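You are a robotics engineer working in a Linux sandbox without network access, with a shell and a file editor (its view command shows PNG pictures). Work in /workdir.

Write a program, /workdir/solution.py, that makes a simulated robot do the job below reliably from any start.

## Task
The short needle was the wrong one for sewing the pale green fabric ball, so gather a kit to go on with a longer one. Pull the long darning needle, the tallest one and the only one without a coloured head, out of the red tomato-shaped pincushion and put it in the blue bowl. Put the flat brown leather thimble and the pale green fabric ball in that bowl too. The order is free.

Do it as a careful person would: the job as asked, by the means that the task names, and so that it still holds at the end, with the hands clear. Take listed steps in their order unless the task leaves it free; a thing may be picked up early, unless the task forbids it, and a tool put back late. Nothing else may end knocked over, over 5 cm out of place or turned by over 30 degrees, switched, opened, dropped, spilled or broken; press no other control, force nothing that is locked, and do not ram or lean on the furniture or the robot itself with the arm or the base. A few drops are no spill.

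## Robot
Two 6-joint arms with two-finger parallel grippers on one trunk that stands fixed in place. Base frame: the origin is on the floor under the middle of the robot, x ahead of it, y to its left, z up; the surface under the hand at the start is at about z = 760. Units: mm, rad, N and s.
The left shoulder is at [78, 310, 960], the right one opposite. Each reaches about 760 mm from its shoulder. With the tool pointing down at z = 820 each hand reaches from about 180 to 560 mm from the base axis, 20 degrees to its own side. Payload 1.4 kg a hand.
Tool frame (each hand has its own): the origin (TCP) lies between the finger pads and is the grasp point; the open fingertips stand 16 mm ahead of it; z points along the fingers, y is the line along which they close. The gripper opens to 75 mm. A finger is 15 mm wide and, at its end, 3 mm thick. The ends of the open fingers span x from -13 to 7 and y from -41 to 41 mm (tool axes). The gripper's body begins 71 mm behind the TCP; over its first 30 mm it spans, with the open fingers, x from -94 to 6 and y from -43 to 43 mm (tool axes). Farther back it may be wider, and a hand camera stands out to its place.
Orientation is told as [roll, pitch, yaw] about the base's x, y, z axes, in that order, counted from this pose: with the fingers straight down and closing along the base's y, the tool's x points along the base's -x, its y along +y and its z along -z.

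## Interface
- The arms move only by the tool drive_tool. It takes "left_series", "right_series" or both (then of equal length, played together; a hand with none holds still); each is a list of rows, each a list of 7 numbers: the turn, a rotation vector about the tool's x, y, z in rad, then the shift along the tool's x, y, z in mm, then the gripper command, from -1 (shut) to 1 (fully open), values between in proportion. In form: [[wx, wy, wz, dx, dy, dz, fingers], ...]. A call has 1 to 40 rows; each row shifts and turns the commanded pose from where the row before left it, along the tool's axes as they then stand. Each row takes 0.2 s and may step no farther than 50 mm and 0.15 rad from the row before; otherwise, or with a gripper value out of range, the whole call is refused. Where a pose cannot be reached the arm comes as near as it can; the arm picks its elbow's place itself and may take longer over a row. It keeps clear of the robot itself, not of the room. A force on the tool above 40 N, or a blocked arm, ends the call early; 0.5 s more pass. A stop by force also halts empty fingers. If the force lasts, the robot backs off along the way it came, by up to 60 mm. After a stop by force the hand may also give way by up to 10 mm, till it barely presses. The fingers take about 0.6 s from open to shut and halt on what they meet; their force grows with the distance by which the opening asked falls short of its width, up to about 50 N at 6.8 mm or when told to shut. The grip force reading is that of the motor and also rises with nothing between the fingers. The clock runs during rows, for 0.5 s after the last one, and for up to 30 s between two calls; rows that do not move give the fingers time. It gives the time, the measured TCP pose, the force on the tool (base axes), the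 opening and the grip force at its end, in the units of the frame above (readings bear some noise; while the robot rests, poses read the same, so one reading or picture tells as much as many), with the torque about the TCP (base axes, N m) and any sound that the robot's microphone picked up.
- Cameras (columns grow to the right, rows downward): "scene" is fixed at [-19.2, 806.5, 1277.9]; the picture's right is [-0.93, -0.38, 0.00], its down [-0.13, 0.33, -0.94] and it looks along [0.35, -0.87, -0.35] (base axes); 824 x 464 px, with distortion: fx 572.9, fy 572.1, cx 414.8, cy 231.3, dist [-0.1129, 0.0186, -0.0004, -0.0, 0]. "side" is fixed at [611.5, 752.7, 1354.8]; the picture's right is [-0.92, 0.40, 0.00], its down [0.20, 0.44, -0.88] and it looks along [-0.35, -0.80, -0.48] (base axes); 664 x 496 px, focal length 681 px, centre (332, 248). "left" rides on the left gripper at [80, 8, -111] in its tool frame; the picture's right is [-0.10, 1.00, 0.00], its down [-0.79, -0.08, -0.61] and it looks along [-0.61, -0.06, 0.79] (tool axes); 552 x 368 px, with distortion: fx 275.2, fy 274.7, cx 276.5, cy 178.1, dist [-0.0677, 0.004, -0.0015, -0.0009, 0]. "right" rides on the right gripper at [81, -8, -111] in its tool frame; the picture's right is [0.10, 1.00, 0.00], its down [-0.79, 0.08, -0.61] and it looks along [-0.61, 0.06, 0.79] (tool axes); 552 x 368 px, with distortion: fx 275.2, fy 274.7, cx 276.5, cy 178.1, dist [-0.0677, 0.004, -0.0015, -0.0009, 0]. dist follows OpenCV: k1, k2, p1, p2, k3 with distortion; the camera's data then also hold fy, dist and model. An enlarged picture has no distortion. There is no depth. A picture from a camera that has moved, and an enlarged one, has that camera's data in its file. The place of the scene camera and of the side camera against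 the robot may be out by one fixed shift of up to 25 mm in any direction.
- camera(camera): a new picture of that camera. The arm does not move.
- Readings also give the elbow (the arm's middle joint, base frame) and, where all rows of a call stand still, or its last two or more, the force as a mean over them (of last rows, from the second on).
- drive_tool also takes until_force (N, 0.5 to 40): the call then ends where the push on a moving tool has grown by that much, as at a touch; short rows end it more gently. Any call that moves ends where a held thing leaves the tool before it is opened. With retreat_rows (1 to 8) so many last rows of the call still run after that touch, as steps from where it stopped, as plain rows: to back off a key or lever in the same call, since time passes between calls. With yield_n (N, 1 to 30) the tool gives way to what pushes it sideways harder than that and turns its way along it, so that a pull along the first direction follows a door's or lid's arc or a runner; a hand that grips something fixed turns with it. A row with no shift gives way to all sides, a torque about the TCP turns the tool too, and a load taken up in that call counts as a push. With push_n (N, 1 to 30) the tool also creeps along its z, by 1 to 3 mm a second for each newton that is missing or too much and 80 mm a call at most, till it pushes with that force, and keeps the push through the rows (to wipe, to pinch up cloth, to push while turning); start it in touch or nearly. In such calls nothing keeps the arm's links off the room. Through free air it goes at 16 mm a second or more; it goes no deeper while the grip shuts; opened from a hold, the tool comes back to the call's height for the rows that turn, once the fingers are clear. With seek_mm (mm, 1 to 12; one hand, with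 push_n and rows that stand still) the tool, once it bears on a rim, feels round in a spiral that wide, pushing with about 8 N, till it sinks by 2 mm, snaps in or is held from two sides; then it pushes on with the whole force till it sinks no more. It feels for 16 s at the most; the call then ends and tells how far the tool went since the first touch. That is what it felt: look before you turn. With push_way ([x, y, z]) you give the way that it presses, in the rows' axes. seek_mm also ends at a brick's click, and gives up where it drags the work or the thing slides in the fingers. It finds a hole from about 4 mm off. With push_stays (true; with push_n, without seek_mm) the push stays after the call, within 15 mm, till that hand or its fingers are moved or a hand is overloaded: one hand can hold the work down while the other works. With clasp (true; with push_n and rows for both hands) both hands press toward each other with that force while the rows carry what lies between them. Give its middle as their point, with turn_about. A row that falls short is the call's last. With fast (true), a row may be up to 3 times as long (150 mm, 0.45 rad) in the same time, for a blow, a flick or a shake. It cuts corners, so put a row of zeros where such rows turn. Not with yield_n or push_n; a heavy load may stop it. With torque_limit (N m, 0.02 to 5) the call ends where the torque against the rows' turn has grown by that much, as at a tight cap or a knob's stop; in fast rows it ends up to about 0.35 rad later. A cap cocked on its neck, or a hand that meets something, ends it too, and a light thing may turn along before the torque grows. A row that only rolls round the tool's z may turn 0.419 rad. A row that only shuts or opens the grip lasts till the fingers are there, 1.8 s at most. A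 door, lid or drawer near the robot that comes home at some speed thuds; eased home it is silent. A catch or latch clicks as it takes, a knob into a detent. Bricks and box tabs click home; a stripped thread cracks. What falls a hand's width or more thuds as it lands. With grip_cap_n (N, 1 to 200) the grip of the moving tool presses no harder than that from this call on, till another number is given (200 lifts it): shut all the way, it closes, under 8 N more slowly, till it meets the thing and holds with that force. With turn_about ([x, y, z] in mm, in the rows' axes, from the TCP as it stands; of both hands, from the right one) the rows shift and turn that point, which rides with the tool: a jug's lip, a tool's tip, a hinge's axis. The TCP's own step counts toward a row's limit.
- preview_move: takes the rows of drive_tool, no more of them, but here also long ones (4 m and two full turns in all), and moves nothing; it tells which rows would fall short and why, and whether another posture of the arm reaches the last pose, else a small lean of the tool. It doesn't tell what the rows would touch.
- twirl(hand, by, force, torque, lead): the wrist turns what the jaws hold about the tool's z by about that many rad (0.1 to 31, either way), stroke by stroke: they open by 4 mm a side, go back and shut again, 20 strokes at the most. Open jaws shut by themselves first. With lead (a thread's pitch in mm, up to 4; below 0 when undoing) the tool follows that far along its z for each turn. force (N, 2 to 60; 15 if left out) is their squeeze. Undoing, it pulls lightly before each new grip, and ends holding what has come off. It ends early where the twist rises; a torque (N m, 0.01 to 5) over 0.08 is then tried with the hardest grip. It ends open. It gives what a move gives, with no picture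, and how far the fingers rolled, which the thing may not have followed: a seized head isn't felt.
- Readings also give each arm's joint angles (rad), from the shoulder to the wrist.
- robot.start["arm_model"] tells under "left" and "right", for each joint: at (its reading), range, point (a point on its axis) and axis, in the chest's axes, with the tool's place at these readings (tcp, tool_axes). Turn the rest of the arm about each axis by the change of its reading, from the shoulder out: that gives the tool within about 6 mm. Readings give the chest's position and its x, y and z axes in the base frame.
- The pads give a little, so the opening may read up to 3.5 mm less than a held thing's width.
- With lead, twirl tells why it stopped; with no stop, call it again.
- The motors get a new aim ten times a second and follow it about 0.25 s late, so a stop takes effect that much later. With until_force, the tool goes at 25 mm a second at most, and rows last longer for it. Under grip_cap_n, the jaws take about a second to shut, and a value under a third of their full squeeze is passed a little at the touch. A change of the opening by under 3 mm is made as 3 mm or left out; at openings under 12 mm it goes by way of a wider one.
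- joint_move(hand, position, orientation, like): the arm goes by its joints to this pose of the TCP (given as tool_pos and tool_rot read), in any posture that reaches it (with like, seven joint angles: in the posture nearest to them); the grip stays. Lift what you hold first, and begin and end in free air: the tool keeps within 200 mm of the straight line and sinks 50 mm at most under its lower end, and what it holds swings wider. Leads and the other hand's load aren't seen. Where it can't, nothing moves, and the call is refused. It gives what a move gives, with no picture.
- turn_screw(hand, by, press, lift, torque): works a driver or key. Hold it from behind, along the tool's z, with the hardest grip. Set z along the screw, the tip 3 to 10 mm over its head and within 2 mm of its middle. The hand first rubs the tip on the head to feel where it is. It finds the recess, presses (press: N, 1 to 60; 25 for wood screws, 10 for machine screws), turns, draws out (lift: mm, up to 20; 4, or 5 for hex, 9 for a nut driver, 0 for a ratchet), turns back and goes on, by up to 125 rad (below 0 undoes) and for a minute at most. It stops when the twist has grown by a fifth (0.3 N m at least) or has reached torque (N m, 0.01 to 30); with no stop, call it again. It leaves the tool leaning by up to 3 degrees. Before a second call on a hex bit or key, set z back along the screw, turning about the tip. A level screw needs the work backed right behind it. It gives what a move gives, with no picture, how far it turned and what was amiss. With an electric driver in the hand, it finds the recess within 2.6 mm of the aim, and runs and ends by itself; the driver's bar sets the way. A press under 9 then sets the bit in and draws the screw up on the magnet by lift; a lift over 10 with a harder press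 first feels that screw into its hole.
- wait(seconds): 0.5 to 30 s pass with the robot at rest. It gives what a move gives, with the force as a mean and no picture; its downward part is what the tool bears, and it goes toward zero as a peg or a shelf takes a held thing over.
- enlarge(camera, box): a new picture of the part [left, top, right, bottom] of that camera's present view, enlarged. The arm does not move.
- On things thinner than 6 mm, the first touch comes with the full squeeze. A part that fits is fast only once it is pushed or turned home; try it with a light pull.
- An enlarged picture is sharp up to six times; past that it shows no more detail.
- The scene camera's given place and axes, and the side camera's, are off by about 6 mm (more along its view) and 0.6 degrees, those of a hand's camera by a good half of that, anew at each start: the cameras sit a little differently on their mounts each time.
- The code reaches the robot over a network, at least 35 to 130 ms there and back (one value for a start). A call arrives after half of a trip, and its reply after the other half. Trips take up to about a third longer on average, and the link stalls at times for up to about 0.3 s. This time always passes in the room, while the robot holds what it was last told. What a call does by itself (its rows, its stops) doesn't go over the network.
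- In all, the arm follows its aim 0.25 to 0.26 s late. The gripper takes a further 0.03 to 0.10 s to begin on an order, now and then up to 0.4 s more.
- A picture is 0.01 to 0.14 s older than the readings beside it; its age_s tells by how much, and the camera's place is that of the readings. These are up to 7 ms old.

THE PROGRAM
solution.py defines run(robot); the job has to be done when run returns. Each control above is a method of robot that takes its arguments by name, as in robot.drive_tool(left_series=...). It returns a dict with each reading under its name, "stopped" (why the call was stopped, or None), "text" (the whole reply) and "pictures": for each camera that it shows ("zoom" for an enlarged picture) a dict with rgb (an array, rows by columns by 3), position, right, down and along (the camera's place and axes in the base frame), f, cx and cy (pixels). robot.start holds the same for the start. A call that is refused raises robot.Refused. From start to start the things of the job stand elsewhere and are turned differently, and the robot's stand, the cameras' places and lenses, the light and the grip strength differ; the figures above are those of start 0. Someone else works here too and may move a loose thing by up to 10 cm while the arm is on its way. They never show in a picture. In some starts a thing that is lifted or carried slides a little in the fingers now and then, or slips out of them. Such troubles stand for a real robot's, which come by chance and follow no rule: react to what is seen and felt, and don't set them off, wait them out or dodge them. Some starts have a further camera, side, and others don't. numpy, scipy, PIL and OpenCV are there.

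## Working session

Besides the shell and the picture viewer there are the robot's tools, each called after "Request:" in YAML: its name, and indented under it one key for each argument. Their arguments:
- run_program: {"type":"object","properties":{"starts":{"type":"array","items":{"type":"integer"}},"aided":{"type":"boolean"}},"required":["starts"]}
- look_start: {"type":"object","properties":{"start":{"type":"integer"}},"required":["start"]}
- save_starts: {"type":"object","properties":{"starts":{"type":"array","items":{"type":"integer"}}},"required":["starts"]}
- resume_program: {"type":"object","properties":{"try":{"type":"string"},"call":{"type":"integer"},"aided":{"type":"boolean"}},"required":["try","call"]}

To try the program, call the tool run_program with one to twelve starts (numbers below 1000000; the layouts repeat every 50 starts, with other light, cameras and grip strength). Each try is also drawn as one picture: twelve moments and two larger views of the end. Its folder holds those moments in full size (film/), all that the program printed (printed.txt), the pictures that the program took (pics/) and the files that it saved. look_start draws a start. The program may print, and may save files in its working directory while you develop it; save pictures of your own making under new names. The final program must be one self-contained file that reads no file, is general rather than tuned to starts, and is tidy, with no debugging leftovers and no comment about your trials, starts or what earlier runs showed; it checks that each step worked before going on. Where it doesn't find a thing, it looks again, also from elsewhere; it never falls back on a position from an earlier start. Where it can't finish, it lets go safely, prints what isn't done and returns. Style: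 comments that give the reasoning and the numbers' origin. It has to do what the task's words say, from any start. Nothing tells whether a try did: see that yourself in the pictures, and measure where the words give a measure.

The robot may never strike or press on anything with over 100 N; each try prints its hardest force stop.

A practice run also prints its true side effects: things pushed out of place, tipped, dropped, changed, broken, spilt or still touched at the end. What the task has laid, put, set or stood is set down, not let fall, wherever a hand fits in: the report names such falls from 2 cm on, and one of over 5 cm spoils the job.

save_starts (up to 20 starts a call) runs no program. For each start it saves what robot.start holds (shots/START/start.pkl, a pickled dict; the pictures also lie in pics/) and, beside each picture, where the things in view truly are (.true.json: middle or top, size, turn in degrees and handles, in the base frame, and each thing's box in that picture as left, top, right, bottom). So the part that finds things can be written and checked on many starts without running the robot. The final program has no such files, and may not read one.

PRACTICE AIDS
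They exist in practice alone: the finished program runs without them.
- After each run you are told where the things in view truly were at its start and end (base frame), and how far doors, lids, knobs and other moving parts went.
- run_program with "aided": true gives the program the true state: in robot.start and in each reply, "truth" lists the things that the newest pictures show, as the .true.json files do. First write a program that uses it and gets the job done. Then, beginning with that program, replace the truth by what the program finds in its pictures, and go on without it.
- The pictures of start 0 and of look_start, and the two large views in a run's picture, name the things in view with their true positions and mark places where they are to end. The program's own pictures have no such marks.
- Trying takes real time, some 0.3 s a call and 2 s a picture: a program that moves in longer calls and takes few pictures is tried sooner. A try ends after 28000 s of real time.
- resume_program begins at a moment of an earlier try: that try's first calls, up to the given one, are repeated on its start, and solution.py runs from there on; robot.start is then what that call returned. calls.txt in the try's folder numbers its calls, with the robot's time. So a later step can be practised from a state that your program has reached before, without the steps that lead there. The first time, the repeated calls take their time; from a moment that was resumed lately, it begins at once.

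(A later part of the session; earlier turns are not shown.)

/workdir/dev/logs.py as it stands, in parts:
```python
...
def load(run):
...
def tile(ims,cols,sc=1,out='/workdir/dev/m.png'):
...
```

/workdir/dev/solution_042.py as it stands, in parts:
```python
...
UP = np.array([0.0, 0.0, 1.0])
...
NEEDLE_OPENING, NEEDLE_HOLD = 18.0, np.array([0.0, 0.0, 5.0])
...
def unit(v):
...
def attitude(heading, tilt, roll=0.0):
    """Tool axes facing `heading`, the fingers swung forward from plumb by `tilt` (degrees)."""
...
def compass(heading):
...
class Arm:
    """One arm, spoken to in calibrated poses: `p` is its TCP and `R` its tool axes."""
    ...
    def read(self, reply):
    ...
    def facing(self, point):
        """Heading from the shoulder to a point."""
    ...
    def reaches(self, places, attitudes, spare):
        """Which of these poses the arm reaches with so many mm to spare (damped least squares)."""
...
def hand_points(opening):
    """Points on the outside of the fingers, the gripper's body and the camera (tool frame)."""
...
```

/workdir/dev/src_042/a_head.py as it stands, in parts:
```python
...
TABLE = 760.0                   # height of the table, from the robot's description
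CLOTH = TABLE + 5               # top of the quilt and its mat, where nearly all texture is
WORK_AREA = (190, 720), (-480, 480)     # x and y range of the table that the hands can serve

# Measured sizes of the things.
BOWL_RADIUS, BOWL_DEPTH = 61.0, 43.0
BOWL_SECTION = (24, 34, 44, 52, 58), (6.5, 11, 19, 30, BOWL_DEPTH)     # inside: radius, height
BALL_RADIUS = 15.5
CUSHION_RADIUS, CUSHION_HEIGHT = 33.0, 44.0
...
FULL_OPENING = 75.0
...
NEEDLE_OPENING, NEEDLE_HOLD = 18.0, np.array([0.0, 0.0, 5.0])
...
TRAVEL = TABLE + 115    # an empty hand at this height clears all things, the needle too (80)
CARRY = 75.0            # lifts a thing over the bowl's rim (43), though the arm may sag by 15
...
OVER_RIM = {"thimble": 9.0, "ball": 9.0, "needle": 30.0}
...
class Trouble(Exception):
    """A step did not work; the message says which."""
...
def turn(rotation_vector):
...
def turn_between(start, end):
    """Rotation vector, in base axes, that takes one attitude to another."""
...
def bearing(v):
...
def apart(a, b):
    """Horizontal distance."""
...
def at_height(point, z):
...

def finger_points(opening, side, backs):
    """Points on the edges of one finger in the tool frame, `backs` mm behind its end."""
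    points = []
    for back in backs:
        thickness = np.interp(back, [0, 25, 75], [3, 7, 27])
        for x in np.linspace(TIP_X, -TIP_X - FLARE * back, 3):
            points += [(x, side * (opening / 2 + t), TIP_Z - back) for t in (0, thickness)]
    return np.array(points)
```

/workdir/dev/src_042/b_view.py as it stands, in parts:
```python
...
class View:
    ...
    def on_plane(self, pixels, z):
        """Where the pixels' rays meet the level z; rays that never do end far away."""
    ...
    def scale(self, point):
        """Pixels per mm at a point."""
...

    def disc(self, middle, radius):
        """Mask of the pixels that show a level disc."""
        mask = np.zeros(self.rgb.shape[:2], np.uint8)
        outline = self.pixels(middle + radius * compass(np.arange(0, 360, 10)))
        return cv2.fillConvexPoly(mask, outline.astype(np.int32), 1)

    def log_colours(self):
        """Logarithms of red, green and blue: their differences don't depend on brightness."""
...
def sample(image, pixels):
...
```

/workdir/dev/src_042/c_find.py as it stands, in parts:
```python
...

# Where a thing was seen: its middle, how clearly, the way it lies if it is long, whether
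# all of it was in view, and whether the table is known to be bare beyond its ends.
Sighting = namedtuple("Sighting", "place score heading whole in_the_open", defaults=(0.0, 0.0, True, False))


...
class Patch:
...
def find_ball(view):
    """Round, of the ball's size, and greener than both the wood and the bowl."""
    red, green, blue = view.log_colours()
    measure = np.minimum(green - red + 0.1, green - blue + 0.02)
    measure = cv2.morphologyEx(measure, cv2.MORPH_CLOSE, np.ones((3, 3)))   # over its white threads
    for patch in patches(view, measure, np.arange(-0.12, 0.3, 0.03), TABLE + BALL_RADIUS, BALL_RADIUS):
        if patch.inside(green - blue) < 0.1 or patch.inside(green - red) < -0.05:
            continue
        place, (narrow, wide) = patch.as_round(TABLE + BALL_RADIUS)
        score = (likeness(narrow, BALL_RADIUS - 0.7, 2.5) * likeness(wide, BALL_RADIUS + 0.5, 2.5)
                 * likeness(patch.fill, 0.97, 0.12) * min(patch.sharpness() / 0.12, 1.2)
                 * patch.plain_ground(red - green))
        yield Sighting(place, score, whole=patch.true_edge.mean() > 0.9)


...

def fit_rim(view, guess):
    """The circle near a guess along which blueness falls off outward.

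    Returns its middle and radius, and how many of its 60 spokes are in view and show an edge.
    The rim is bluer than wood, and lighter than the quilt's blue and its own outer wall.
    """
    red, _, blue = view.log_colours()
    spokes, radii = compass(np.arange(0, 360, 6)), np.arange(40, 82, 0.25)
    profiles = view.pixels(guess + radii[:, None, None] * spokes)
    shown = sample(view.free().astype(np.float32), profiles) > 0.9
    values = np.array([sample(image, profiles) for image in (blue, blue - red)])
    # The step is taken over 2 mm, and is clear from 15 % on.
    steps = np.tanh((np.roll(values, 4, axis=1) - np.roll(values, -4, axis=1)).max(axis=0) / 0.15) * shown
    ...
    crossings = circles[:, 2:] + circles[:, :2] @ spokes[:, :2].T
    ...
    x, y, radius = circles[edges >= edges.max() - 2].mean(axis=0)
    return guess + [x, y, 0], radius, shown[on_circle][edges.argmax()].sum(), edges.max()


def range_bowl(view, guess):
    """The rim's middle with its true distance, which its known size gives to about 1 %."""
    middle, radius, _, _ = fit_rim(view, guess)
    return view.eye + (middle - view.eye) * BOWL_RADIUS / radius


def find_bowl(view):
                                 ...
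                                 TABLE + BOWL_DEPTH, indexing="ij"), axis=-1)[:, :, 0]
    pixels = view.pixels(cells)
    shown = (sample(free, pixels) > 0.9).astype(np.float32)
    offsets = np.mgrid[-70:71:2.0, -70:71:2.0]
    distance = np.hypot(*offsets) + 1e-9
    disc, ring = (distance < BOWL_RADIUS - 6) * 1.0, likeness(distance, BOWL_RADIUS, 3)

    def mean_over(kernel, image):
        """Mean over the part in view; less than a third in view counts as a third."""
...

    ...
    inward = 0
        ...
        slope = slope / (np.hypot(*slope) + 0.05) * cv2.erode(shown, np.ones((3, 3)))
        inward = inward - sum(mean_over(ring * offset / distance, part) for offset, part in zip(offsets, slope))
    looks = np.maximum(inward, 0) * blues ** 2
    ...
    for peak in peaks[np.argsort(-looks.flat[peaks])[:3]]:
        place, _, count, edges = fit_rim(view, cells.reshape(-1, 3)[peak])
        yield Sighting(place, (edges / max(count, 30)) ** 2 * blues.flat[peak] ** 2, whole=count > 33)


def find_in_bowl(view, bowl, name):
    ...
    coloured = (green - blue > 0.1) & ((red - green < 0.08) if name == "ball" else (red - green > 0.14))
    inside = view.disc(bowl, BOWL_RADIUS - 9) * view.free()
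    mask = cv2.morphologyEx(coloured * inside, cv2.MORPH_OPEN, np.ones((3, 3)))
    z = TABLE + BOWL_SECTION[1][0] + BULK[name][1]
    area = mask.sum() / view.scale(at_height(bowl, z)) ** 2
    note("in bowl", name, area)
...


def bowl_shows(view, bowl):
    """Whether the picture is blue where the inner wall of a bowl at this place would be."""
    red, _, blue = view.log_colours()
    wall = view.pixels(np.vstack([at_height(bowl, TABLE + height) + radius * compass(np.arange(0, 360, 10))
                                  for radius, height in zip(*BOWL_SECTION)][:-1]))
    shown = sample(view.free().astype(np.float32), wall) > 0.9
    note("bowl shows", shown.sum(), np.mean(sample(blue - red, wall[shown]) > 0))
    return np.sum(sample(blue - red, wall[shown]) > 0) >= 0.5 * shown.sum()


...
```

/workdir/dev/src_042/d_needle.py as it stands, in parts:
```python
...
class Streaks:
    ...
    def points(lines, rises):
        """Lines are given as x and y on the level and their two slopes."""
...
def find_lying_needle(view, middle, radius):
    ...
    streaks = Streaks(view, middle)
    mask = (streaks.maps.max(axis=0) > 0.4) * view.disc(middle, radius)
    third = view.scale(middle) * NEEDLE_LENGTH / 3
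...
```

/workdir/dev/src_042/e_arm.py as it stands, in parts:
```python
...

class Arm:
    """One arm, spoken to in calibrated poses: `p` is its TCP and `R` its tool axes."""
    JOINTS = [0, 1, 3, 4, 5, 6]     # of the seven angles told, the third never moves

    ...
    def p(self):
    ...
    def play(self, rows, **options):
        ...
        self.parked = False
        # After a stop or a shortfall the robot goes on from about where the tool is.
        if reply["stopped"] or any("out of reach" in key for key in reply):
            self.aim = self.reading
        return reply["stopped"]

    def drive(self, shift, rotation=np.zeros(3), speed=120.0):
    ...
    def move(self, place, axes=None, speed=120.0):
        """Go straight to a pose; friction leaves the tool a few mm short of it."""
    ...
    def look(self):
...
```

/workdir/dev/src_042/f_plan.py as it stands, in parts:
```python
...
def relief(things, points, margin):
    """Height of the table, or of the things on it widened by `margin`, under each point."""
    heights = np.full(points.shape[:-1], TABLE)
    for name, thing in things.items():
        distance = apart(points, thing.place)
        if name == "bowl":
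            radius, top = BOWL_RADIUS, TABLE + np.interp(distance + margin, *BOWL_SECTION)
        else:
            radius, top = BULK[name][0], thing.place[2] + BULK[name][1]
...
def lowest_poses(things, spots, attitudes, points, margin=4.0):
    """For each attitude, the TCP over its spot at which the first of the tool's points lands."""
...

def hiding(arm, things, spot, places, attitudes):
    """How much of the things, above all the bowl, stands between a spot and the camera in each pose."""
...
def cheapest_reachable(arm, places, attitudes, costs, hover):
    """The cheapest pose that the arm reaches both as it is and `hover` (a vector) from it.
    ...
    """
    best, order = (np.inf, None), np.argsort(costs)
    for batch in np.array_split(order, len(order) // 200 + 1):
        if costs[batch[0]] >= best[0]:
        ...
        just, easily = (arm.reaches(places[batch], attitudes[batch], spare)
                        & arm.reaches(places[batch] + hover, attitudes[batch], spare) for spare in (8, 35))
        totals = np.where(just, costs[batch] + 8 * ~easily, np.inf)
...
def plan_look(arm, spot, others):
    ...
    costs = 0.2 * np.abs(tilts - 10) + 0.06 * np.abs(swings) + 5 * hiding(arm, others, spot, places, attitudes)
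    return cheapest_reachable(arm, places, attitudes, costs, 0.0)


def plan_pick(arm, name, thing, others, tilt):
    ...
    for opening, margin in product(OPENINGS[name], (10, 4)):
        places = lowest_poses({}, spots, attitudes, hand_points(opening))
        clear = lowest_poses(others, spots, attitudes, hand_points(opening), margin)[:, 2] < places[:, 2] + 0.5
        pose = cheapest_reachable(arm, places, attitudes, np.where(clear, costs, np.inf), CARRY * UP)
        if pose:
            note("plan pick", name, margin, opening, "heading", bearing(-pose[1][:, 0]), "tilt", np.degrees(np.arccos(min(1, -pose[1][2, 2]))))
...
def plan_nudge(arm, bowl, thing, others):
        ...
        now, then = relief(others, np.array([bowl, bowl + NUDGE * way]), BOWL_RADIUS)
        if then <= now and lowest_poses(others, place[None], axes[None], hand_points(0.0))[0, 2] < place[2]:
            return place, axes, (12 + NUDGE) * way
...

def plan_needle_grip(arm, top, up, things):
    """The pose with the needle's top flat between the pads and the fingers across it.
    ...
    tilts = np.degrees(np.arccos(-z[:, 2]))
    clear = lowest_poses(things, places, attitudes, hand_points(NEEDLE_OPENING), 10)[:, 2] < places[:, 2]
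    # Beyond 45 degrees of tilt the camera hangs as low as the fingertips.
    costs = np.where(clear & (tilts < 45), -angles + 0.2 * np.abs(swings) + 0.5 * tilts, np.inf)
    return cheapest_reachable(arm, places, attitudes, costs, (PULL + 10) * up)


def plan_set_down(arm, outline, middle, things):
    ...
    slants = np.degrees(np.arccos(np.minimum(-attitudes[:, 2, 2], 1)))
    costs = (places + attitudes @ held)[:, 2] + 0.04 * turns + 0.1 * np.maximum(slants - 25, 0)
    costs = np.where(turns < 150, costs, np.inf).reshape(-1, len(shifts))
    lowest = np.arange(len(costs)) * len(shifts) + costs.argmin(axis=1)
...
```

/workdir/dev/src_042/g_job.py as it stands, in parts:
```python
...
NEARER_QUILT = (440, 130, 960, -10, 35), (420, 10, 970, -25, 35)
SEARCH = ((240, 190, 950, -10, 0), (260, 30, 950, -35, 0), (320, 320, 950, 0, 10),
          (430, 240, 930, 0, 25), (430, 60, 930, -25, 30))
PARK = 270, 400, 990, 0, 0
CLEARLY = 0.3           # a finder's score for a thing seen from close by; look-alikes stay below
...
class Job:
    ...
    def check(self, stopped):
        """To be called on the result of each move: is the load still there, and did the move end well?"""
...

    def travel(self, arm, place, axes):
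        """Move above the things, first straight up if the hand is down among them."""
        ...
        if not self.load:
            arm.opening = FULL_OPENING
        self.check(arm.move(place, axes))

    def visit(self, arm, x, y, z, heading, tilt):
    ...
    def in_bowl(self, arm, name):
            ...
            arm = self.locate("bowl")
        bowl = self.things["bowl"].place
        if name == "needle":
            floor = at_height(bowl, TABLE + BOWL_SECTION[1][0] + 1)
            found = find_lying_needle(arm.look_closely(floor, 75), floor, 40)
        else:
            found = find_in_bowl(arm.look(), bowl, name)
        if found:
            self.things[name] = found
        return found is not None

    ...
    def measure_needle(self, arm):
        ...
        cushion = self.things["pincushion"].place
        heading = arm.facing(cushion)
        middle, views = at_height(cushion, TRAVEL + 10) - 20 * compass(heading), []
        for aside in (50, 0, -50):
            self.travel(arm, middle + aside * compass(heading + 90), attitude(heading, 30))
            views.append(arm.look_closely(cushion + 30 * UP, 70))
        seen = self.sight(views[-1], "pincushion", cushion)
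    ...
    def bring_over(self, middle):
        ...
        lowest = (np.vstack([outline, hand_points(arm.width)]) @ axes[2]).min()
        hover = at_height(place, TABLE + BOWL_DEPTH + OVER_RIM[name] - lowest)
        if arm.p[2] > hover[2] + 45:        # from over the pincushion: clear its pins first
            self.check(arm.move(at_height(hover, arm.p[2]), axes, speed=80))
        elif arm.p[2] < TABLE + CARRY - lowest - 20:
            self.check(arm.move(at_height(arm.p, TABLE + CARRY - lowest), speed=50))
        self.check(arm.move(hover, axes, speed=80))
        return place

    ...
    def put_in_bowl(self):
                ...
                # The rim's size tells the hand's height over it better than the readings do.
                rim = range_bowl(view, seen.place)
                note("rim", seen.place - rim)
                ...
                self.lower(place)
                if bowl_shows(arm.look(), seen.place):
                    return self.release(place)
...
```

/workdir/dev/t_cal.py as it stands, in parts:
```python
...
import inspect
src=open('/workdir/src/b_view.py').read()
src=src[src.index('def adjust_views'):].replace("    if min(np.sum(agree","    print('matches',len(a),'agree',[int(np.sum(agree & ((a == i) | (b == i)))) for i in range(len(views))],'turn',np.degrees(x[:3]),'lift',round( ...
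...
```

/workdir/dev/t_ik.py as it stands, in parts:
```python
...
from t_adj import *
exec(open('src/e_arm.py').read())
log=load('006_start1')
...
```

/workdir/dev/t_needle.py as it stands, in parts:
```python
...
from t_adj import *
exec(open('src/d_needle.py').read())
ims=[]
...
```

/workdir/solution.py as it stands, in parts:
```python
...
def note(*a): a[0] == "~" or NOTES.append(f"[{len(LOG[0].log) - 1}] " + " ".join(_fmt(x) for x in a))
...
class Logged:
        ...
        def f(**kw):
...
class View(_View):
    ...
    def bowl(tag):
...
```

```bash
cd /workdir && cat > dev/reach45.py <<'E'
import sys,pickle; sys.path.insert(0,'dev')
import numpy as np
exec(open('dev/solution_042.py').read())
class R: start=pickle.load(open('shots/45/start.pkl','rb'))
arm=Arm(R,'left')
st=R.start
import json
for c in ('left','side','scene'):
    for t in json.load(open(f'shots/45/pics/000_{c}.true.json'))['things']:
        if 'needle' in t['name']: print(t)
up=unit(np.array([-0.19*np.sin(np.radians(20)),0.98*np.sin(np.radians(20)),np.cos(np.radians(20))])); top=np.array([222,461,811.])+30*up
print(top)
swings=np.arange(-120,121,10)
print('    ',''.join(f'{s:5d}' for s in swings))
for ang in range(20,61,5):
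    ahead=compass(arm.facing(top)+swings); ahead=unit(ahead-(ahead@up)[:,None]*up)
    c,s=np.cos(np.radians(ang)),np.sin(np.radians(ang))
    x,z=-s*up-c*ahead,-c*up+s*ahead
    A=np.stack([x,np.cross(z,x),z],-1); P=top-8*up-A@NEEDLE_HOLD
    ok=arm.reaches(P,A,8); ok2=arm.reaches(P+80*up,A,8)
    pts=P[:,None]+hand_points(18)@A.transpose(0,2,1)
    hit=((pts[...,0]<168)&(pts[...,1]<438)&(pts[...,2]<863)).any(1)|((np.hypot(pts[...,0]-60,pts[...,1]-300)<55)&(pts[...,2]<1010)).any(1)
    tl=np.degrees(np.arccos(-z[:,2]))
    print(ang,' ',''.join(f'{int(t):3d}'+('X' if h else ' ')+('+' if o and o2 else '.' if o else ' ') for t,h,o,o2 in zip(tl,hit,ok,ok2)))
print('bowl')
for tilt in range(-20,51,10):
    P=np.tile([195,221,795.],(len(swings),1)); A=attitude(arm.facing(P[0])+swings,tilt)
    ok=arm.reaches(P,A,8); ok2=arm.reaches(P+75*UP,A,8)
    pts=P[:,None]+hand_points(35)@A.transpose(0,2,1)
    hit=((pts[...,0]<168)&(pts[...,1]<438)&(pts[...,2]<863)).any(1)|((np.hypot(pts[...,0]-60,pts[...,1]-300)<55)&(pts[...,2]<1010)).any(1)
    print(f'{tilt:3d} ',''.join('   '+('X' if h else ' ')+('+' if o and o2 else '.' if o else ' ') for h,o,o2 in zip(hit,ok,ok2)))
E
python3 dev/reach45.py
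```

```text
[220.05008597 471.0574513  839.19655136]
      -120 -110 -100  -90  -80  -70  -60  -50  -40  -30  -20  -10    0   10   20   30   40   50   60   70   80   90  100  110  120
20    39   39   38   37 + 36 + 34 + 33 + 31 + 28 + 26 + 24 + 21 + 18 + 15 + 12 +  8 +  5 +  1 +  2 +  5 +  9 + 12 + 15 + 18 + 21  
25    44   44   43   42 + 41 + 39 + 37 + 35 + 32 + 30 + 27 + 24 + 21 + 17 + 14 + 10 +  7 +  5 +  5 +  8 + 11 + 14 + 18 + 21 + 24  
30    49   49   48   47 . 45 + 43 + 41 + 39 + 36 + 33 + 30 + 27 + 24 + 21 + 17 + 14 + 11 + 10 + 10 + 12 + 15 + 18 + 21 + 25 + 28  
35    54   54   53   52   50 + 48 + 46 + 43 + 40X+ 37 + 34 + 31X+ 28 + 24 + 21 + 18 + 16 + 15 + 15 + 16 + 19 + 22 + 25 + 28 + 32  
40    59   59   58   56   55 . 52 + 50 + 47 + 45X+ 42X+ 39X+ 35X+ 32X+ 29X+ 26 + 23 + 21 + 20 + 20 + 21 + 23 + 26 + 29 + 33   36  
45    64   64   63   61   59   57 + 55 + 52 + 49X+ 46X+ 43X+ 40X+ 36X+ 33X+ 30X+ 28 + 26 + 25 + 25 + 26 + 28 + 31 + 34 + 37   40  
50    69   69   68   66   64   62 + 59 + 57X+ 54X+ 50X+ 47X+ 44X+ 41X+ 38X+ 35X+ 32X+ 31 + 30 + 30 + 31 + 33 + 35 + 38 + 41   45  
55    74   74   73   71   69   67 . 64 + 61X+ 58X+ 55X+ 52X+ 49X+ 45X+ 42X+ 39X+ 37X+ 35 + 35 + 35 + 36 + 38 + 40 + 43   46   49  
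60    79   79   78   76   74   71   69 + 66X+ 63X+ 60X+ 56X+ 53X+ 50X  47X  44X+ 42X+ 40 + 40 + 40 + 41 + 42 + 45 + 48   51   54  
bowl
-20     X+   X+   X+   X+   X+   X+   X+   X+   X+   X+    +    +    +    +    +    +    +    +    +    +    +   X+   X+   X+   X+
-10     X+   X+   X+   X+   X+   X+   X+   X+   X+   X+   X+    +    +    +    +    +    +    +    +    +   X+   X+   X+   X+   X+
  0     X+   X+   X+   X+   X+   X+   X+   X+   X+   X+   X+   X+   X+   X+   X+    +    +    +    +   X+   X+   X+   X+   X+   X+
 10     X    X+   X+   X+   X+   X+   X+   X+   X+   X+   X+   X+   X+   X+   X+   X+    +   X+   X+   X+   X+   X+   X+   X+   X 
 20     X    X    X+   X+   X+   X+   X+   X+   X+   X+   X+   X+   X+   X+   X+   X+   X+   X+   X+   X+   X+   X+   X+   X    X 
 30     X    X    X    X+   X+   X+   X+   X+   X+   X+   X    X    X    X    X    X+   X+   X+   X+   X+   X+   X+   X    X    X 
 40     X    X    X    X    X+   X+   X+   X+   X    X    X    X    X    X    X    X    X    X+   X+   X+   X+   X    X    X    X 
 50               X    X    X    X+   X+   X+   X    X    X    X    X    X    X    X    X    X+   X+   X+   X    X    X    X    X 
```

```bash
cd /workdir && python3 - <<'E'
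import pickle,numpy as np
np.set_printoptions(precision=2,suppress=True,linewidth=200)
for run,a,b in (('035_start76',62,71),('036_start76',49,54),('036_start76',86,94),('037_start69',157,167)):
    log=pickle.load(open(f'runs/{run}/log.pkl','rb')); print(run)
    for i in range(a,b):
        n,k,r=log[i]
        if n!='drive_tool': continue
        s='left' if 'left_series' in k else 'right'; rows=np.array(k[s+'_series'])
        print(i,s[0],r['t'],len(rows),rows[:,:3].sum(0),rows[:,3:6].sum(0).round(0),r[s+'_tool_pos'],np.degrees(r[s+'_tool_rot']).round(0),r[s+'_joint angles'],'SHORT' if any('out of reach' in x for x in r) else '')
    print(log[0][2]['arm_model'][s]['range'])
E
grep -n -E '^\[(5[0-9]|6[0-9]|7[0-3])\]' runs/035_start76/notes.txt | cut -c1-200 | head -20; grep -n -E '^\[(15[0-9]|16[0-9])\]' runs/037_start69/notes.txt | cut -c1-200
```

```text
035_start76
64 r 92.1 2 [0. 0. 0.] [-10.   1. -22.] [523.7, -61.8, 869.0] [  3. -25.   4.] [0.483, 0.803, 0.0, 1.161, 0.754, 1.693, 0.372] 
65 r 93.9 7 [0.11 0.26 0.35] [20. 47.  7.] [519.5, -23.9, 876.7] [  5. -14. -12.] [0.518, 1.203, 0.0, 0.349, 1.347, 1.67, 0.707] SHORT
66 r 96.3 8 [0. 0. 0.] [12. 23. 48.] [514.0, -9.9, 828.0] [  3. -12. -12.] [0.545, 1.354, 0.0, 0.234, 1.36, 1.674, 0.738] SHORT
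67 r 97.5 2 [0. 0. 0.] [ 6.  1. -2.] [510.3, -5.7, 837.0] [  4. -13. -12.] [0.557, 1.206, 0.0, 0.497, 1.222, 1.677, 0.745] 
68 r 99.2 4 [0. 0. 0.] [0. 0. 0.] [508.9, -6.3, 836.1] [  4. -13. -12.] [0.557, 1.208, 0.0, 0.499, 1.225, 1.677, 0.745] 
69 r 100.4 4 [0. 0. 0.] [-12.   4. -50.] [503.7, -9.8, 855.7] [  3. -12. -12.] [0.557, 1.293, 0.0, 0.246, 1.415, 1.677, 0.745] SHORT
70 r 101.4 3 [0. 0. 0.] [ -5.   1. -24.] [507.9, -7.3, 871.8] [  4. -14. -12.] [0.557, 1.267, 0.0, 0.236, 1.414, 1.677, 0.745] SHORT
[[-2.58309, 3.01942], [-1.53589, 2.05949], [0.0, 0.0], [0.03491, 3.05433], [-1.53589, 1.53589], [0.03491, 3.10669], [-2.05949, 2.05949]]
036_start76
50 r 74.4 2 [0. 0. 0.] [ -6.  -0. -23.] [523.0, -56.7, 867.5] [  1. -20.   6.] [0.487, 0.932, 0.0, 0.913, 0.967, 1.676, 0.367] 
51 r 76.2 6 [0.08 0.17 0.3 ] [46. 61. -1.] [484.9, 6.4, 876.1] [  3. -12. -12.] [0.6, 1.215, 0.0, 0.323, 1.424, 1.682, 0.794] 
52 r 77.0 8 [0. 0. 0.] [ 6. 14. 49.] [484.1, 5.8, 876.8] [  3. -12. -12.] [0.6, 1.215, 0.0, 0.318, 1.429, 1.682, 0.794] SHORT
53 r 79.2 8 [0. 0. 0.] [12.  8. 48.] [476.5, 8.8, 821.6] [  1. -10. -12.] [0.614, 1.183, 0.0, 0.6, 1.225, 1.689, 0.808] 
[[-2.58309, 3.01942], [-1.53589, 2.05949], [0.0, 0.0], [0.03491, 3.05433], [-1.53589, 1.53589], [0.03491, 3.10669], [-2.05949, 2.05949]]
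036_start76
88 l 141.0 2 [0. 0. 0.] [ -9.  -1. -22.] [477.9, -13.9, 873.4] [ -3. -30. -25.] [0.646, 0.712, 0.0, 1.326, 0.572, 1.621, 0.182] 
89 l 143.7 18 [-0.43  0.3  -1.17] [-111.   49.   45.] [543.7, 14.6, 884.4] [ -8. -20.  12.] [0.52, 1.201, 0.0, 0.339, 1.248, 1.696, 0.686] SHORT
90 l 145.4 14 [0. 0. 0.] [-56.  20.  76.] [544.6, 20.0, 875.7] [ -7. -19.  12.] [0.511, 1.223, 0.0, 0.321, 1.258, 1.696, 0.682] SHORT
91 l 146.8 12 [0. 0. 0.] [-50.  18.  64.] [540.2, 26.1, 850.9] [ -5. -17.  12.] [0.506, 1.321, 0.0, 0.218, 1.323, 1.695, 0.677] SHORT
92 l 148.4 4 [0. 0. 0.] [0. 0. 0.] [544.2, 24.6, 860.0] [ -6. -18.  12.] [0.504, 1.297, 0.0, 0.23, 1.307, 1.695, 0.675] 
93 l 149.4 3 [0. 0. 0.] [-12.  -5. -28.] [545.1, 24.2, 869.7] [ -6. -19.  12.] [0.504, 1.278, 0.0, 0.236, 1.306, 1.695, 0.675] SHORT
[[-2.58309, 3.01942], [-1.53589, 2.05949], [0.0, 0.0], [0.03491, 3.05433], [-1.53589, 1.53589], [0.03491, 3.10669], [-2.05949, 2.05949]]
037_start69
159 l 241.4 2 [0. 0. 0.] [ -8.   2. -23.] [378.2, -127.3, 866.2] [  2. -27. -57.] [0.939, 0.82, 0.0, 1.15, 0.696, 1.588, -0.045] 
160 l 243.0 8 [0.13 0.34 0.35] [ 38. 127.   4.] [439.9, -72.5, 866.8] [  2. -14. -69.] [0.789, 1.251, 0.0, 0.288, 1.361, 1.506, -0.412] SHORT
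161 l 245.4 9 [0. 0. 0.] [27. 45. 36.] [478.7, -44.1, 836.8] [  3. -15. -70.] [0.702, 1.211, 0.0, 0.492, 1.182, 1.487, -0.499] 
162 l 246.6 3 [0. 0. 0.] [-2.  4. 11.] [485.3, -47.8, 828.7] [  3. -16. -70.] [0.698, 1.299, 0.0, 0.351, 1.229, 1.487, -0.503] 
163 l 248.2 4 [0. 0. 0.] [0. 0. 0.] [484.2, -46.4, 821.3] [  3. -15. -70.] [0.696, 1.286, 0.0, 0.401, 1.197, 1.484, -0.501] 
164 l 249.2 4 [0. 0. 0.] [-20.   2. -58.] [481.1, -43.7, 822.6] [  2. -14. -70.] [0.696, 1.293, 0.0, 0.382, 1.225, 1.484, -0.501] SHORT
165 l 250.3 4 [0. 0. 0.] [-14.   2. -54.] [485.3, -47.4, 857.0] [  4. -17. -70.] [0.696, 1.274, 0.0, 0.286, 1.29, 1.484, -0.501] SHORT
166 l 255.5 23 [-0.16  0.32 -1.15] [ 390.  215. -202.] [271.4, 401.1, 993.1] [ 3.  1. -3.] [-0.335, 0.002, 0.0, 1.775, 1.361, 1.628, -0.382] 
[[-2.58309, 3.01942], [-1.53589, 2.05949], [0.0, 0.0], [0.03491, 3.05433], [-1.53589, 1.53589], [0.03491, 3.10669], [-2.05949, 2.05949]]
35:[51] sight thimble (([526.5 -56.7 766. ] 0.51 -166.51 True))
36:[51] centre thimble wander -0.25 roll 0.37 aside -0.55 along 4.73 39.00
37:[55] step 9.30 6.17
38:[56] step 7.80 6.37
39:[57] step 1.20 13.17
40:[58] step 0.90 20.27
41:[59] touch thimble [-0.1 -0.6  0.7]
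42:[60] grip thimble 18.70 15.80 [-0.6 -3.4 -0.5]
43:[63] EXP thimble r 118 az -88 rel 83 tilt 0 -> width 18.60 bowl moved 0.00 thimble 10 (46.00 (-1 0 10) 0) heading 7.32 tilt 25.00
44:[65] !!  (right hand out of reach, approached as far as the arm can)
45:[66] !!  (right hand out of reach, approached as far as the arm can)
46:[69] !!  (right hand out of reach, approached as far as the arm can)
47:[70] !!  (right hand out of reach, approached as far as the arm can)
48:[73] sight thimble (([506.7  -9.6 766. ] 0.76 170.08 True))
49:[73] sight pincushion ()
50:[73] sight bowl (([523.5  61.  803. ] 0.81 0.00 True) ([637.2   4.  803. ] 0.08 0.00 True))
51:[73] sight ball ()
52:[73] tilt thimble 0
53:[73] plan pick thimble 10 (64.00 (-1 0 10) 90) heading 78.04 tilt 40.00
98:[151] step 8.40 7.28
99:[152] step 3.10 12.18
100:[153] step 0.40 19.78
101:[154] touch ball [-0.4  0.7  6.3]
102:[155] grip ball 25.90 15.60 [-1.7  0.2 -0.3]
103:[158] EXP ball r 195 az -125 rel 35 tilt 0 -> width 25.00 nudged False bowl moved [0. 0. 0.] 0.00 ball 10 54.00 heading -53.24 tilt 30.00
104:[160] !!  (left hand out of reach, approached as far as the arm can)
105:[164] !!  (left hand out of reach, approached as far as the arm can)
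106:[165] !!  (left hand out of reach, approached as far as the arm can)
107:[169] sight ball (([477.5 -45.4 775.5] 1.00 0.00 True))
108:[169] sight pincushion ()
109:[169] sight thimble (([500.7  33.4 766. ] 0.96 305.04 True))
110:[169] sight bowl (([485.3  28.1 803. ] 0.64 0.00 True) ([587.3 -45.3 803. ] 0.10 0.00 True))
```

```bash
cd /workdir && python3 - <<'E'
import re
def sub(f,a,b,n=1):
    s=open('src/'+f).read(); assert s.count(a)==n,(f,a,s.count(a)); open('src/'+f,'w').write(s.replace(a,b))

# ---- head
sub('a_head.py','''WORK_AREA = (190, 720), (-480, 480)     # x and y range of the table that the hands can serve
''','''WORK_AREA = (170, 720), (-520, 520)     # x and y range of the table that the hands can serve

# The robot's own bulk, as its keep-clear limits show it: the plate that carries the arms, which
# may overhang the table, and the shoulder that stands on it at either end.
PLATE_FRONT, PLATE_END, PLATE_TOP = 160.0, 430.0, 855.0
SHOULDER, SHOULDER_RADIUS, SHOULDER_TOP = (60.0, 300.0), 50.0, 1010.0
''')
sub('a_head.py','BOWL_RADIUS, BOWL_DEPTH = 61.0, 43.0\n','BOWL_RADIUS, BOWL_DEPTH, BOWL_FOOT = 61.0, 43.0, 33.0\n')
sub('a_head.py','''def finger_points(''','''def over_plate(points, margin=0.0):
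    return (points[..., 0] < PLATE_FRONT + margin) & (np.abs(points[..., 1]) < PLATE_END + margin)


def leaning(lean):
    """Axes of a bowl that leans toward the robot by so many degrees."""
    return turn([0, -np.radians(lean), 0])


def rim_height(lean):
    """Height of the rim's middle; a bowl that leans stands on the edge of its foot."""
    return TABLE + (leaning(lean) @ [BOWL_FOOT, 0, BOWL_DEPTH])[2]


def ring(middle, radius, lean=0.0, below=0.0):
    """Points on a circle about an axis through `middle`, so far below that."""
    return middle + (radius * compass(np.arange(0, 360, 10)) - below * UP) @ leaning(lean).T


def finger_points(''')

# ---- view
sub('b_view.py','''    def disc(self, middle, radius):
        """Mask of the pixels that show a level disc."""
        mask = np.zeros(self.rgb.shape[:2], np.uint8)
        outline = self.pixels(middle + radius * compass(np.arange(0, 360, 10)))
        return cv2.fillConvexPoly(mask, outline.astype(np.int32), 1)
''','''    def shows(self, points):
        """Which points are in the picture, and hidden neither by the hand nor by the robot's plate."""
        share = np.minimum((PLATE_TOP - points[..., 2:]) / (self.eye[2] - points[..., 2:]), 1)
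        hidden = over_plate(points) | over_plate(points + share * (self.eye - points))
        return (sample(self.free().astype(np.float32), self.pixels(points)) > 0.9) & ~hidden

    def within(self, outline):
        """Mask of the pixels inside a convex outline."""
        mask = np.zeros(self.rgb.shape[:2], np.uint8)
        return cv2.fillConvexPoly(mask, self.pixels(outline).astype(np.int32), 1)
''')

# ---- find
sub('c_find.py','''# Where a thing was seen: its middle, how clearly, the way it lies if it is long, whether
# all of it was in view, and whether the table is known to be bare beyond its ends.
Sighting = namedtuple("Sighting", "place score heading whole in_the_open", defaults=(0.0, 0.0, True, False))
''','''# Where a thing was seen: its middle, how clearly, the way it lies if it is long, whether all of it
# was in view, whether the table is known to be bare beyond its ends, and how far the bowl leans.
Sighting = namedtuple("Sighting", "place score heading whole in_the_open lean",
                      defaults=(0.0, 0.0, True, False, 0.0))
''')
sub('c_find.py','def fit_rim(view, guess):','def fit_rim(view, guess, lean):')
sub('c_find.py','''    profiles = view.pixels(guess + radii[:, None, None] * spokes)
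    shown = sample(view.free().astype(np.float32), profiles) > 0.9
    values = np.array([sample(image, profiles) for image in (blue, blue - red)])
''','''    profiles = guess + radii[:, None, None] * spokes @ leaning(lean).T
    shown = view.shows(profiles)
    values = np.array([sample(image, view.pixels(profiles)) for image in (blue, blue - red)])
''')
sub('c_find.py','''    return guess + [x, y, 0], radius, shown[on_circle][edges.argmax()].sum(), edges.max()


def range_bowl(view, guess):
    """The rim's middle with its true distance, which its known size gives to about 1 %."""
    middle, radius, _, _ = fit_rim(view, guess)
    return view.eye + (middle - view.eye) * BOWL_RADIUS / radius
''','''    return guess + leaning(lean) @ [x, y, 0], radius, shown[on_circle][edges.argmax()].sum(), edges.max()


def fit_bowl(view, guess):
    """The rim's middle, lean, spokes in view and spokes with an edge, for the lean that fits best.

    The robot's plate hangs lower than the rim, so a bowl that reaches under it is tipped toward it.
    """
    if not over_plate(guess, BOWL_RADIUS):
        place, _, count, edges = fit_rim(view, guess, 0.0)
        return place, 0.0, count, edges
    fits = []
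    for lean in np.arange(0.0, 31, 6):
        place = guess
        for _ in range(3):      # the level guess is farther off than one fit can go
            place, _, count, edges = fit_rim(view, view.on_plane(view.pixels(place), rim_height(lean))[0], lean)
        fits.append((at_height(place, rim_height(lean)), lean, count, edges))
    note("leans", [(f[0], f[1], f[2], f[3]) for f in fits])
    return max(fits, key=lambda fit: fit[3])


def range_bowl(view, bowl):
    """The rim's middle with its true distance, which its known size gives to about 1 %."""
    middle, radius, _, _ = fit_rim(view, bowl.place, bowl.lean)
    return view.eye + (middle - view.eye) * BOWL_RADIUS / radius
''')
sub('c_find.py','''    red, green, blue = view.log_colours()
    free = view.free().astype(np.float32)
    # A map''','''    red, green, blue = view.log_colours()
    # A map''')
sub('c_find.py','''    pixels = view.pixels(cells)
    shown = (sample(free, pixels) > 0.9).astype(np.float32)
''','''    pixels, shown = view.pixels(cells), view.shows(cells).astype(np.float32)
''')
sub('c_find.py','disc, ring = (distance','disc, rim = (distance')
sub('c_find.py','mean_over(ring * offset','mean_over(rim * offset')
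sub('c_find.py','''        place, _, count, edges = fit_rim(view, cells.reshape(-1, 3)[peak])
        yield Sighting(place, (edges / max(count, 30)) ** 2 * blues.flat[peak] ** 2, whole=count > 33)
''','''        place, lean, count, edges = fit_bowl(view, cells.reshape(-1, 3)[peak])
        yield Sighting(place, (edges / max(count, 30)) ** 2 * blues.flat[peak] ** 2, whole=count > 33, lean=lean)
''')
sub('c_find.py','inside = view.disc(bowl, BOWL_RADIUS - 9) * view.free()','inside = view.within(ring(bowl.place, BOWL_RADIUS - 9, bowl.lean)) * view.free()')
sub('c_find.py','view.scale(at_height(bowl, z))','view.scale(at_height(bowl.place, z))')
sub('c_find.py','''    wall = view.pixels(np.vstack([at_height(bowl, TABLE + height) + radius * compass(np.arange(0, 360, 10))
                                  for radius, height in zip(*BOWL_SECTION)][:-1]))
    shown = sample(view.free().astype(np.float32), wall) > 0.9
''','''    wall = np.vstack([ring(bowl.place, radius, bowl.lean, BOWL_DEPTH - height)
                      for radius, height in zip(*BOWL_SECTION)][:-1])
    pixels = view.pixels(wall[view.shows(wall)])
''')
sub('c_find.py','note("bowl shows", shown.sum(), np.mean(sample(blue - red, wall[shown]) > 0))','note("bowl shows", len(pixels), np.sum(sample(blue - red, pixels) > 0))')
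sub('c_find.py','return np.sum(sample(blue - red, wall[shown]) > 0) >= 0.5 * shown.sum()','return np.sum(sample(blue - red, pixels) > 0) >= 0.5 * len(pixels)')
sub('d_needle.py','view.disc(middle, radius)','view.within(ring(middle, radius))')

# ---- arm
sub('e_arm.py','''        # After a stop or a shortfall the robot goes on from about where the tool is.
        if reply["stopped"] or any("out of reach" in key for key in reply):
            self.aim = self.reading
        return reply["stopped"]
''','''        if not reply["stopped"] and not any("out of reach" in key for key in reply):
            return None
        # After a stop or a shortfall the robot goes on from about where the tool is.
        (place, axes), self.aim = self.aim, self.reading
        # Friction alone leaves the tool up to 16 mm behind, which the callers allow for.
        far = np.linalg.norm(place - self.aim[0]) > 16 or np.linalg.norm(turn_between(axes, self.aim[1])) > 0.1
        return reply["stopped"] or (FELL_SHORT if far else None)
''')
sub('e_arm.py','''class Arm:
''','''FELL_SHORT = "the arm could not go all the way"


class Arm:
''')

# ---- plan
sub('f_plan.py','''    """Height of the table, or of the things on it widened by `margin`, under each point."""
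    heights = np.full(points.shape[:-1], TABLE)
    for name, thing in things.items():
        distance = apart(points, thing.place)
        if name == "bowl":
            radius, top = BOWL_RADIUS, TABLE + np.interp(distance + margin, *BOWL_SECTION)
''','''    """Height of the table, or of the robot and the things widened by `margin`, under each point."""
    by_shoulder = np.hypot(points[..., 0] - SHOULDER[0], np.abs(points[..., 1]) - SHOULDER[1]) < SHOULDER_RADIUS
    # The robot keeps 5 clear of itself.
    heights = np.select([by_shoulder, over_plate(points, margin + 5)], [SHOULDER_TOP, PLATE_TOP + 10], TABLE)
    for name, thing in things.items():
        distance = apart(points, thing.place)
        if name == "bowl":
            depth = BOWL_DEPTH - np.interp(distance + margin, *BOWL_SECTION)
            ahead, lean = points[..., 0] - thing.place[0], np.radians(thing.lean)
            radius, top = BOWL_RADIUS, thing.place[2] + ahead * np.tan(lean) - depth / np.cos(lean)
''')
sub('f_plan.py','''def hiding(arm''','''def clear(things, places, attitudes, opening, margin):
    """In which of these poses the hand keeps off the things and the robot."""
    return lowest_poses(things, places, attitudes, hand_points(opening), margin)[:, 2] < places[:, 2] + 0.5


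def hiding(arm''')
sub('f_plan.py','''    best, order = (np.inf, None), np.argsort(costs)
''','''    best, order, hovers = (np.inf, None), np.argsort(costs), places + hover
''')
sub('f_plan.py','arm.reaches(places[batch] + hover, attitudes[batch], spare)','arm.reaches(hovers[batch], attitudes[batch], spare)')
sub('f_plan.py','''    return cheapest_reachable(arm, places, attitudes, costs, 0.0)
''','''    costs[~clear({}, places, attitudes, FULL_OPENING, 5)] = np.inf
    return cheapest_reachable(arm, places, attitudes, costs, 0.0)
''')
sub('f_plan.py','''        places = lowest_poses({}, spots, attitudes, hand_points(opening))
        clear = lowest_poses(others, spots, attitudes, hand_points(opening), margin)[:, 2] < places[:, 2] + 0.5
        pose = cheapest_reachable(arm, places, attitudes, np.where(clear, costs, np.inf), CARRY * UP)
''','''        places = np.column_stack([spots[:, :2], TABLE - (attitudes[:, 2] @ hand_points(opening).T).min(axis=1)])
        usable = np.where(clear(others, places, attitudes, opening, margin), costs, np.inf)
        pose = cheapest_reachable(arm, places, attitudes, usable, CARRY * UP)
''')
sub('f_plan.py','lowest_poses(others, place[None], axes[None], hand_points(0.0))[0, 2] < place[2]:','clear(others, place[None], axes[None], 0.0, 4)[0]:')
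sub('f_plan.py','''def plan_needle_grip(''','''def plan_needle_views(arm, cushion):
    """The first of three poses, 50 apart along the tool's y, that see the pincushion from the side."""
    swings = np.arange(-90, 91, 15)
    attitudes = attitude(arm.facing(cushion) + swings, 30)
    middles = at_height(cushion, TRAVEL + 10) - 20 * compass(arm.facing(cushion) + swings)
    asides, costs = 50 * attitudes[:, :, 1], 0.5 * np.abs(swings)
    for places in middles + asides, middles, middles - asides:
        hidden = hiding(arm, {}, cushion + CUSHION_HEIGHT / 2 * UP, places, attitudes)
        costs = np.where(clear({}, places, attitudes, FULL_OPENING, 5), costs + 5 * hidden, np.inf)
    return cheapest_reachable(arm, middles + asides, attitudes, costs, -2 * asides)


def plan_needle_grip(''')
sub('f_plan.py','''    clear = lowest_poses(things, places, attitudes, hand_points(NEEDLE_OPENING), 10)[:, 2] < places[:, 2]
    # Beyond 45 degrees of tilt the camera hangs as low as the fingertips.
    costs = np.where(clear & (tilts < 45), -angles + 0.2 * np.abs(swings) + 0.5 * tilts, np.inf)
''','''    # Beyond 45 degrees of tilt the camera hangs as low as the fingertips.
    usable = clear(things, places, attitudes, NEEDLE_OPENING, 10) & (tilts < 45)
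    costs = np.where(usable, -angles + 0.2 * np.abs(swings) + 0.5 * tilts, np.inf)
''')
sub('f_plan.py','''    costs = (places + attitudes @ held)[:, 2] + 0.04 * turns + 0.1 * np.maximum(slants - 25, 0)
''','''    hidden = hiding(arm, {}, middle + [20, 0, 0], places + CARRY * UP, attitudes)
    costs = (places + attitudes @ held)[:, 2] + 0.04 * turns + 0.1 * np.maximum(slants - 25, 0) + 0.3 * hidden
''')

# ---- job
sub('g_job.py','''    def travel(self, arm, place, axes):''','''    def go(self, arm, place, axes, speed=120.0):
        """Go straight to a pose; if that way leads through the robot or out of reach, by way of mid-reach."""
        stopped = arm.move(place, axes, speed)
        if stopped == FELL_SHORT:
            roomy = at_height(arm.pivots[0] + 300 * compass(arm.facing(arm.p)), max(arm.p[2], TRAVEL))
            stopped = arm.move(roomy) or arm.move(roomy + 30 * UP, axes) or arm.move(place, axes, speed)
        self.check(stopped)

    def travel(self, arm, place, axes):''')
sub('g_job.py','''            arm.opening = FULL_OPENING
        self.check(arm.move(place, axes))
''','''            arm.opening = FULL_OPENING
        self.go(arm, place, axes)
''')
sub('g_job.py','''        bowl = self.things["bowl"].place
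        if name == "needle":
            floor = at_height(bowl, TABLE + BOWL_SECTION[1][0] + 1)
''','''        bowl = self.things["bowl"]
        if name == "needle":
            floor = at_height(bowl.place, TABLE + BOWL_SECTION[1][0] + 1)
''')
sub('g_job.py','''        heading = arm.facing(cushion)
        middle, views = at_height(cushion, TRAVEL + 10) - 20 * compass(heading), []
        for aside in (50, 0, -50):
            self.travel(arm, middle + aside * compass(heading + 90), attitude(heading, 30))
''','''        pose = plan_needle_views(arm, cushion)
        if pose is None:
            raise Trouble("the pincushion is out of reach")
        (place, axes), views = pose, []
        note("needle views", place, bearing(-axes[:, 0]) - arm.facing(cushion))
        for aside in (0, 50, 100):
            self.travel(arm, place - aside * axes[:, 1], axes)
''')
sub('g_job.py','''        hover = at_height(place, TABLE + BOWL_DEPTH + OVER_RIM[name] - lowest)
        if arm.p[2] > hover[2] + 45:        # from over the pincushion: clear its pins first
            self.check(arm.move(at_height(hover, arm.p[2]), axes, speed=80))
        elif arm.p[2] < TABLE + CARRY - lowest - 20:
            self.check(arm.move(at_height(arm.p, TABLE + CARRY - lowest), speed=50))
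        self.check(arm.move(hover, axes, speed=80))
''','''        bowl = self.things["bowl"]
        at_rim = ring(bowl.place, BOWL_RADIUS, bowl.lean)[:, 2].max() - lowest
        hover, passing = at_height(place, at_rim + OVER_RIM[name]), at_rim + CARRY - BOWL_DEPTH
        if arm.p[2] > hover[2] + 45:        # from over the pincushion: clear its pins first
            self.go(arm, at_height(hover, arm.p[2]), axes, speed=80)
        elif arm.p[2] < passing - 20:
            self.check(arm.move(at_height(arm.p, passing), speed=50))
        self.go(arm, hover, axes, speed=80)
''')
sub('g_job.py','rim = range_bowl(view, seen.place)','rim = range_bowl(view, seen)')
sub('g_job.py','bowl_shows(arm.look(), seen.place)','bowl_shows(arm.look(), seen)')
sub('g_job.py','''SEARCH = ((240, 190, 950, -10, 0), (260, 30, 950, -35, 0), (320, 320, 950, 0, 10),
          (430, 240, 930, 0, 25), (430, 60, 930, -25, 30))
''','''SEARCH = ((260, 30, 950, -35, 0), (240, 190, 950, -10, 0), (220, 420, 950, 40, 0), (320, 320, 950, 0, 10),
          (430, 240, 930, 0, 25), (430, 60, 930, -25, 30))
''')
E
dev/build.sh dev; grep -n "self.ring\| ring = " solution.py; cat dev/notes.sh
```

```text
1613 solution.py
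376:        ring = self.outline + np.array([0.5, 1.0])[:, None, None] * spokes
377:        self.ring = ring[sample(free, ring) > 0.9]
384:        around = sample(hue, self.ring) if len(self.ring) else np.zeros(1)
#!/bin/bash
# notes.sh pattern runs...
p="$1"; shift
for r in "$@"; do echo "== $r"; grep -E "$p" /workdir/runs/$r/notes.txt | sed -E 's/stopped in row ([0-9]+) \((left|right) hand\): the force on the tool changed.*as the tool got/TOUCH\1/; s/stopped in row ([0-9]+) \((left|right) hand\): the force on the tool changed[a-z ]*/TOUCH\1/' | grep -v '!! TOUCH' | cut -c1-190; done
```

Request:
run_program:
  starts: [45]
  aided: true

```text
start 45: the program ran to its end; ended at 374 s after 257 calls; force stops 0; side effects: scrap bowl was pushed out of place; picture: runs/049_start45/film.png
truly, at the start (base frame, mm): scrap bowl middle [204.0, 221.0, 793.0], turned 68.0 degrees; leather thimble middle [392.0, 153.0, 766.0], turned 149.0 degrees; fabric ball middle [325.0, 141.0, 775.0], turned -45.0 degrees; glass-headed pin middle [240.0, 420.0, 802.0], turned 126.0 degrees; glass-headed pin middle [221.0, 419.0, 804.0], turned 75.0 degrees; glass-headed pin middle [247.0, 438.0, 804.0], turned 178.0 degrees; pincushion middle [227.0, 439.0, 782.0], turned 135.0 degrees; glass-headed pin middle [242.0, 456.0, 802.0], turned -131.0 degrees; stray fabric scrap middle [455.0, 441.0, 766.0], its own corners [[440.0, 448.0, 766.0], [456.0, 431.0, 766.0], [465.0, 439.0, 766.0], [458.0, 448.0, 766.0]], 100% lying open; frosted craft mat middle [413.0, 555.0, 765.0], turned -45.0 degrees; fabric scrap middle [535.0, 427.0, 766.0], its own corners [[529.0, 429.0, 766.0], [534.0, 420.0, 766.0], [541.0, 423.0, 766.0], [534.0, 435.0, 767.0]], 100%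 lying open; stray fabric scrap middle [448.0, 556.0, 766.0], its own corners [[437.0, 552.0, 766.0], [439.0, 545.0, 766.0], [465.0, 564.0, 766.0], [451.0, 563.0, 766.0]], 100% lying open; fabric scrap middle [544.0, 440.0, 766.0], its own corners [[534.0, 437.0, 767.0], [538.0, 429.0, 766.0], [553.0, 442.0, 766.0], [551.0, 452.0, 766.0]], 100% lying open; fabric scrap middle [540.0, 467.0, 766.0], its own corners [[529.0, 474.0, 766.0], [544.0, 457.0, 766.0], [547.0, 460.0, 766.0], [540.0, 479.0, 767.0]], 100% lying open; thread spool middle [451.0, 619.0, 791.0], turned 179.0 degrees; small aluminium pot middle [620.0, 471.0, 796.0], turned -40.0 degrees
truly, at the end (base frame, mm): long darning needle middle [233.0, 247.0, 767.0], turned 174.0 degrees; scrap bowl middle [234.0, 228.0, 782.0], turned 65.0 degrees; leather thimble middle [224.0, 232.0, 773.0], turned 133.0 degrees; fabric ball middle [247.0, 211.0, 793.0], turned -61.0 degrees; pincushion middle [223.0, 438.0, 782.0], turned 140.0 degrees; stray fabric scrap middle [455.0, 441.0, 766.0], its own corners [[440.0, 448.0, 766.0], [456.0, 431.0, 766.0], [465.0, 439.0, 766.0], [458.0, 448.0, 766.0]], 100% lying open; frosted craft mat middle [413.0, 555.0, 765.0], turned -45.0 degrees; fabric scrap middle [523.0, 470.0, 766.0], its own corners [[515.0, 473.0, 766.0], [523.0, 464.0, 766.0], [529.0, 472.0, 766.0], [529.0, 472.0, 766.0]], 100% lying open; fabric scrap middle [535.0, 427.0, 766.0], its own corners [[529.0, 429.0, 766.0], [534.0, 420.0, 766.0], [541.0, 423.0, 766.0], [534.0, 435.0, 767.0]], 100% lying open; fabric scrap middle [535.0, 452.0, 766.0], its own corners [[530.0, 450.0, 766.0], [534.0, 446.0, 766.0], [541.0, 453.0, 766.0], [533.0, 460.0, 766.0]], 100% lying open; fabric scrap middle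 [541.0, 448.0, 766.0], its own corners [[531.0, 445.0, 766.0], [536.0, 435.0, 766.0], [552.0, 451.0, 766.0], [545.0, 460.0, 766.0]], 100% lying open; fabric scrap middle [544.0, 440.0, 766.0], its own corners [[534.0, 437.0, 767.0], [538.0, 429.0, 766.0], [553.0, 442.0, 766.0], [551.0, 452.0, 766.0]], 100% lying open; fabric scrap middle [534.0, 482.0, 766.0], its own corners [[528.0, 485.0, 766.0], [532.0, 475.0, 766.0], [541.0, 478.0, 766.0], [537.0, 491.0, 766.0]], 100% lying open; fabric scrap middle [540.0, 467.0, 766.0], its own corners [[529.0, 474.0, 766.0], [544.0, 457.0, 766.0], [547.0, 460.0, 766.0], [540.0, 479.0, 767.0]], 100% lying open; fabric scrap middle [542.0, 482.0, 766.0], its own corners [[538.0, 489.0, 766.0], [541.0, 474.0, 766.0], [547.0, 476.0, 766.0], [543.0, 490.0, 766.0]], 100% lying open; fabric scrap middle [548.0, 477.0, 766.0], its own corners [[542.0, 471.0, 766.0], [550.0, 468.0, 766.0], [555.0, 481.0, 766.0], [547.0, 487.0, 766.0]], 100% lying open
truly, parts that move: sewing box lid turns from 0 (shut) to 93 (open) degrees: -0 at the start, -0 to -0 on the way, -0 at the end; bail of the small aluminium pot turns from 0 (shut) to 165 (open) degrees: -0 at the start, -0 to -0 on the way, -0 at the end; top drawer of the notions chest slides from 0 (shut) to 140 (open) mm: 0 at the start, 0 to 0 on the way, 0 at the end; bail of the pot of finished beads turns from 0 (shut) to 165 (open) degrees: -0 at the start, -0 to -0 on the way, -0 at the end; second drawer of the notions chest slides from 0 (shut) to 140 (open) mm: 0 at the start, 0 to 0 on the way, 0 at the end; third drawer of the notions chest slides from 0 (shut) to 140 (open) mm: 0 at the start, 0 to 0 on the way, 0 at the end; bottom drawer of the notions chest slides from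 0 (shut) to 140 (open) mm: 0 at the start, 0 to 0 on the way, 0 at the end
All three things are in the bowl.
```

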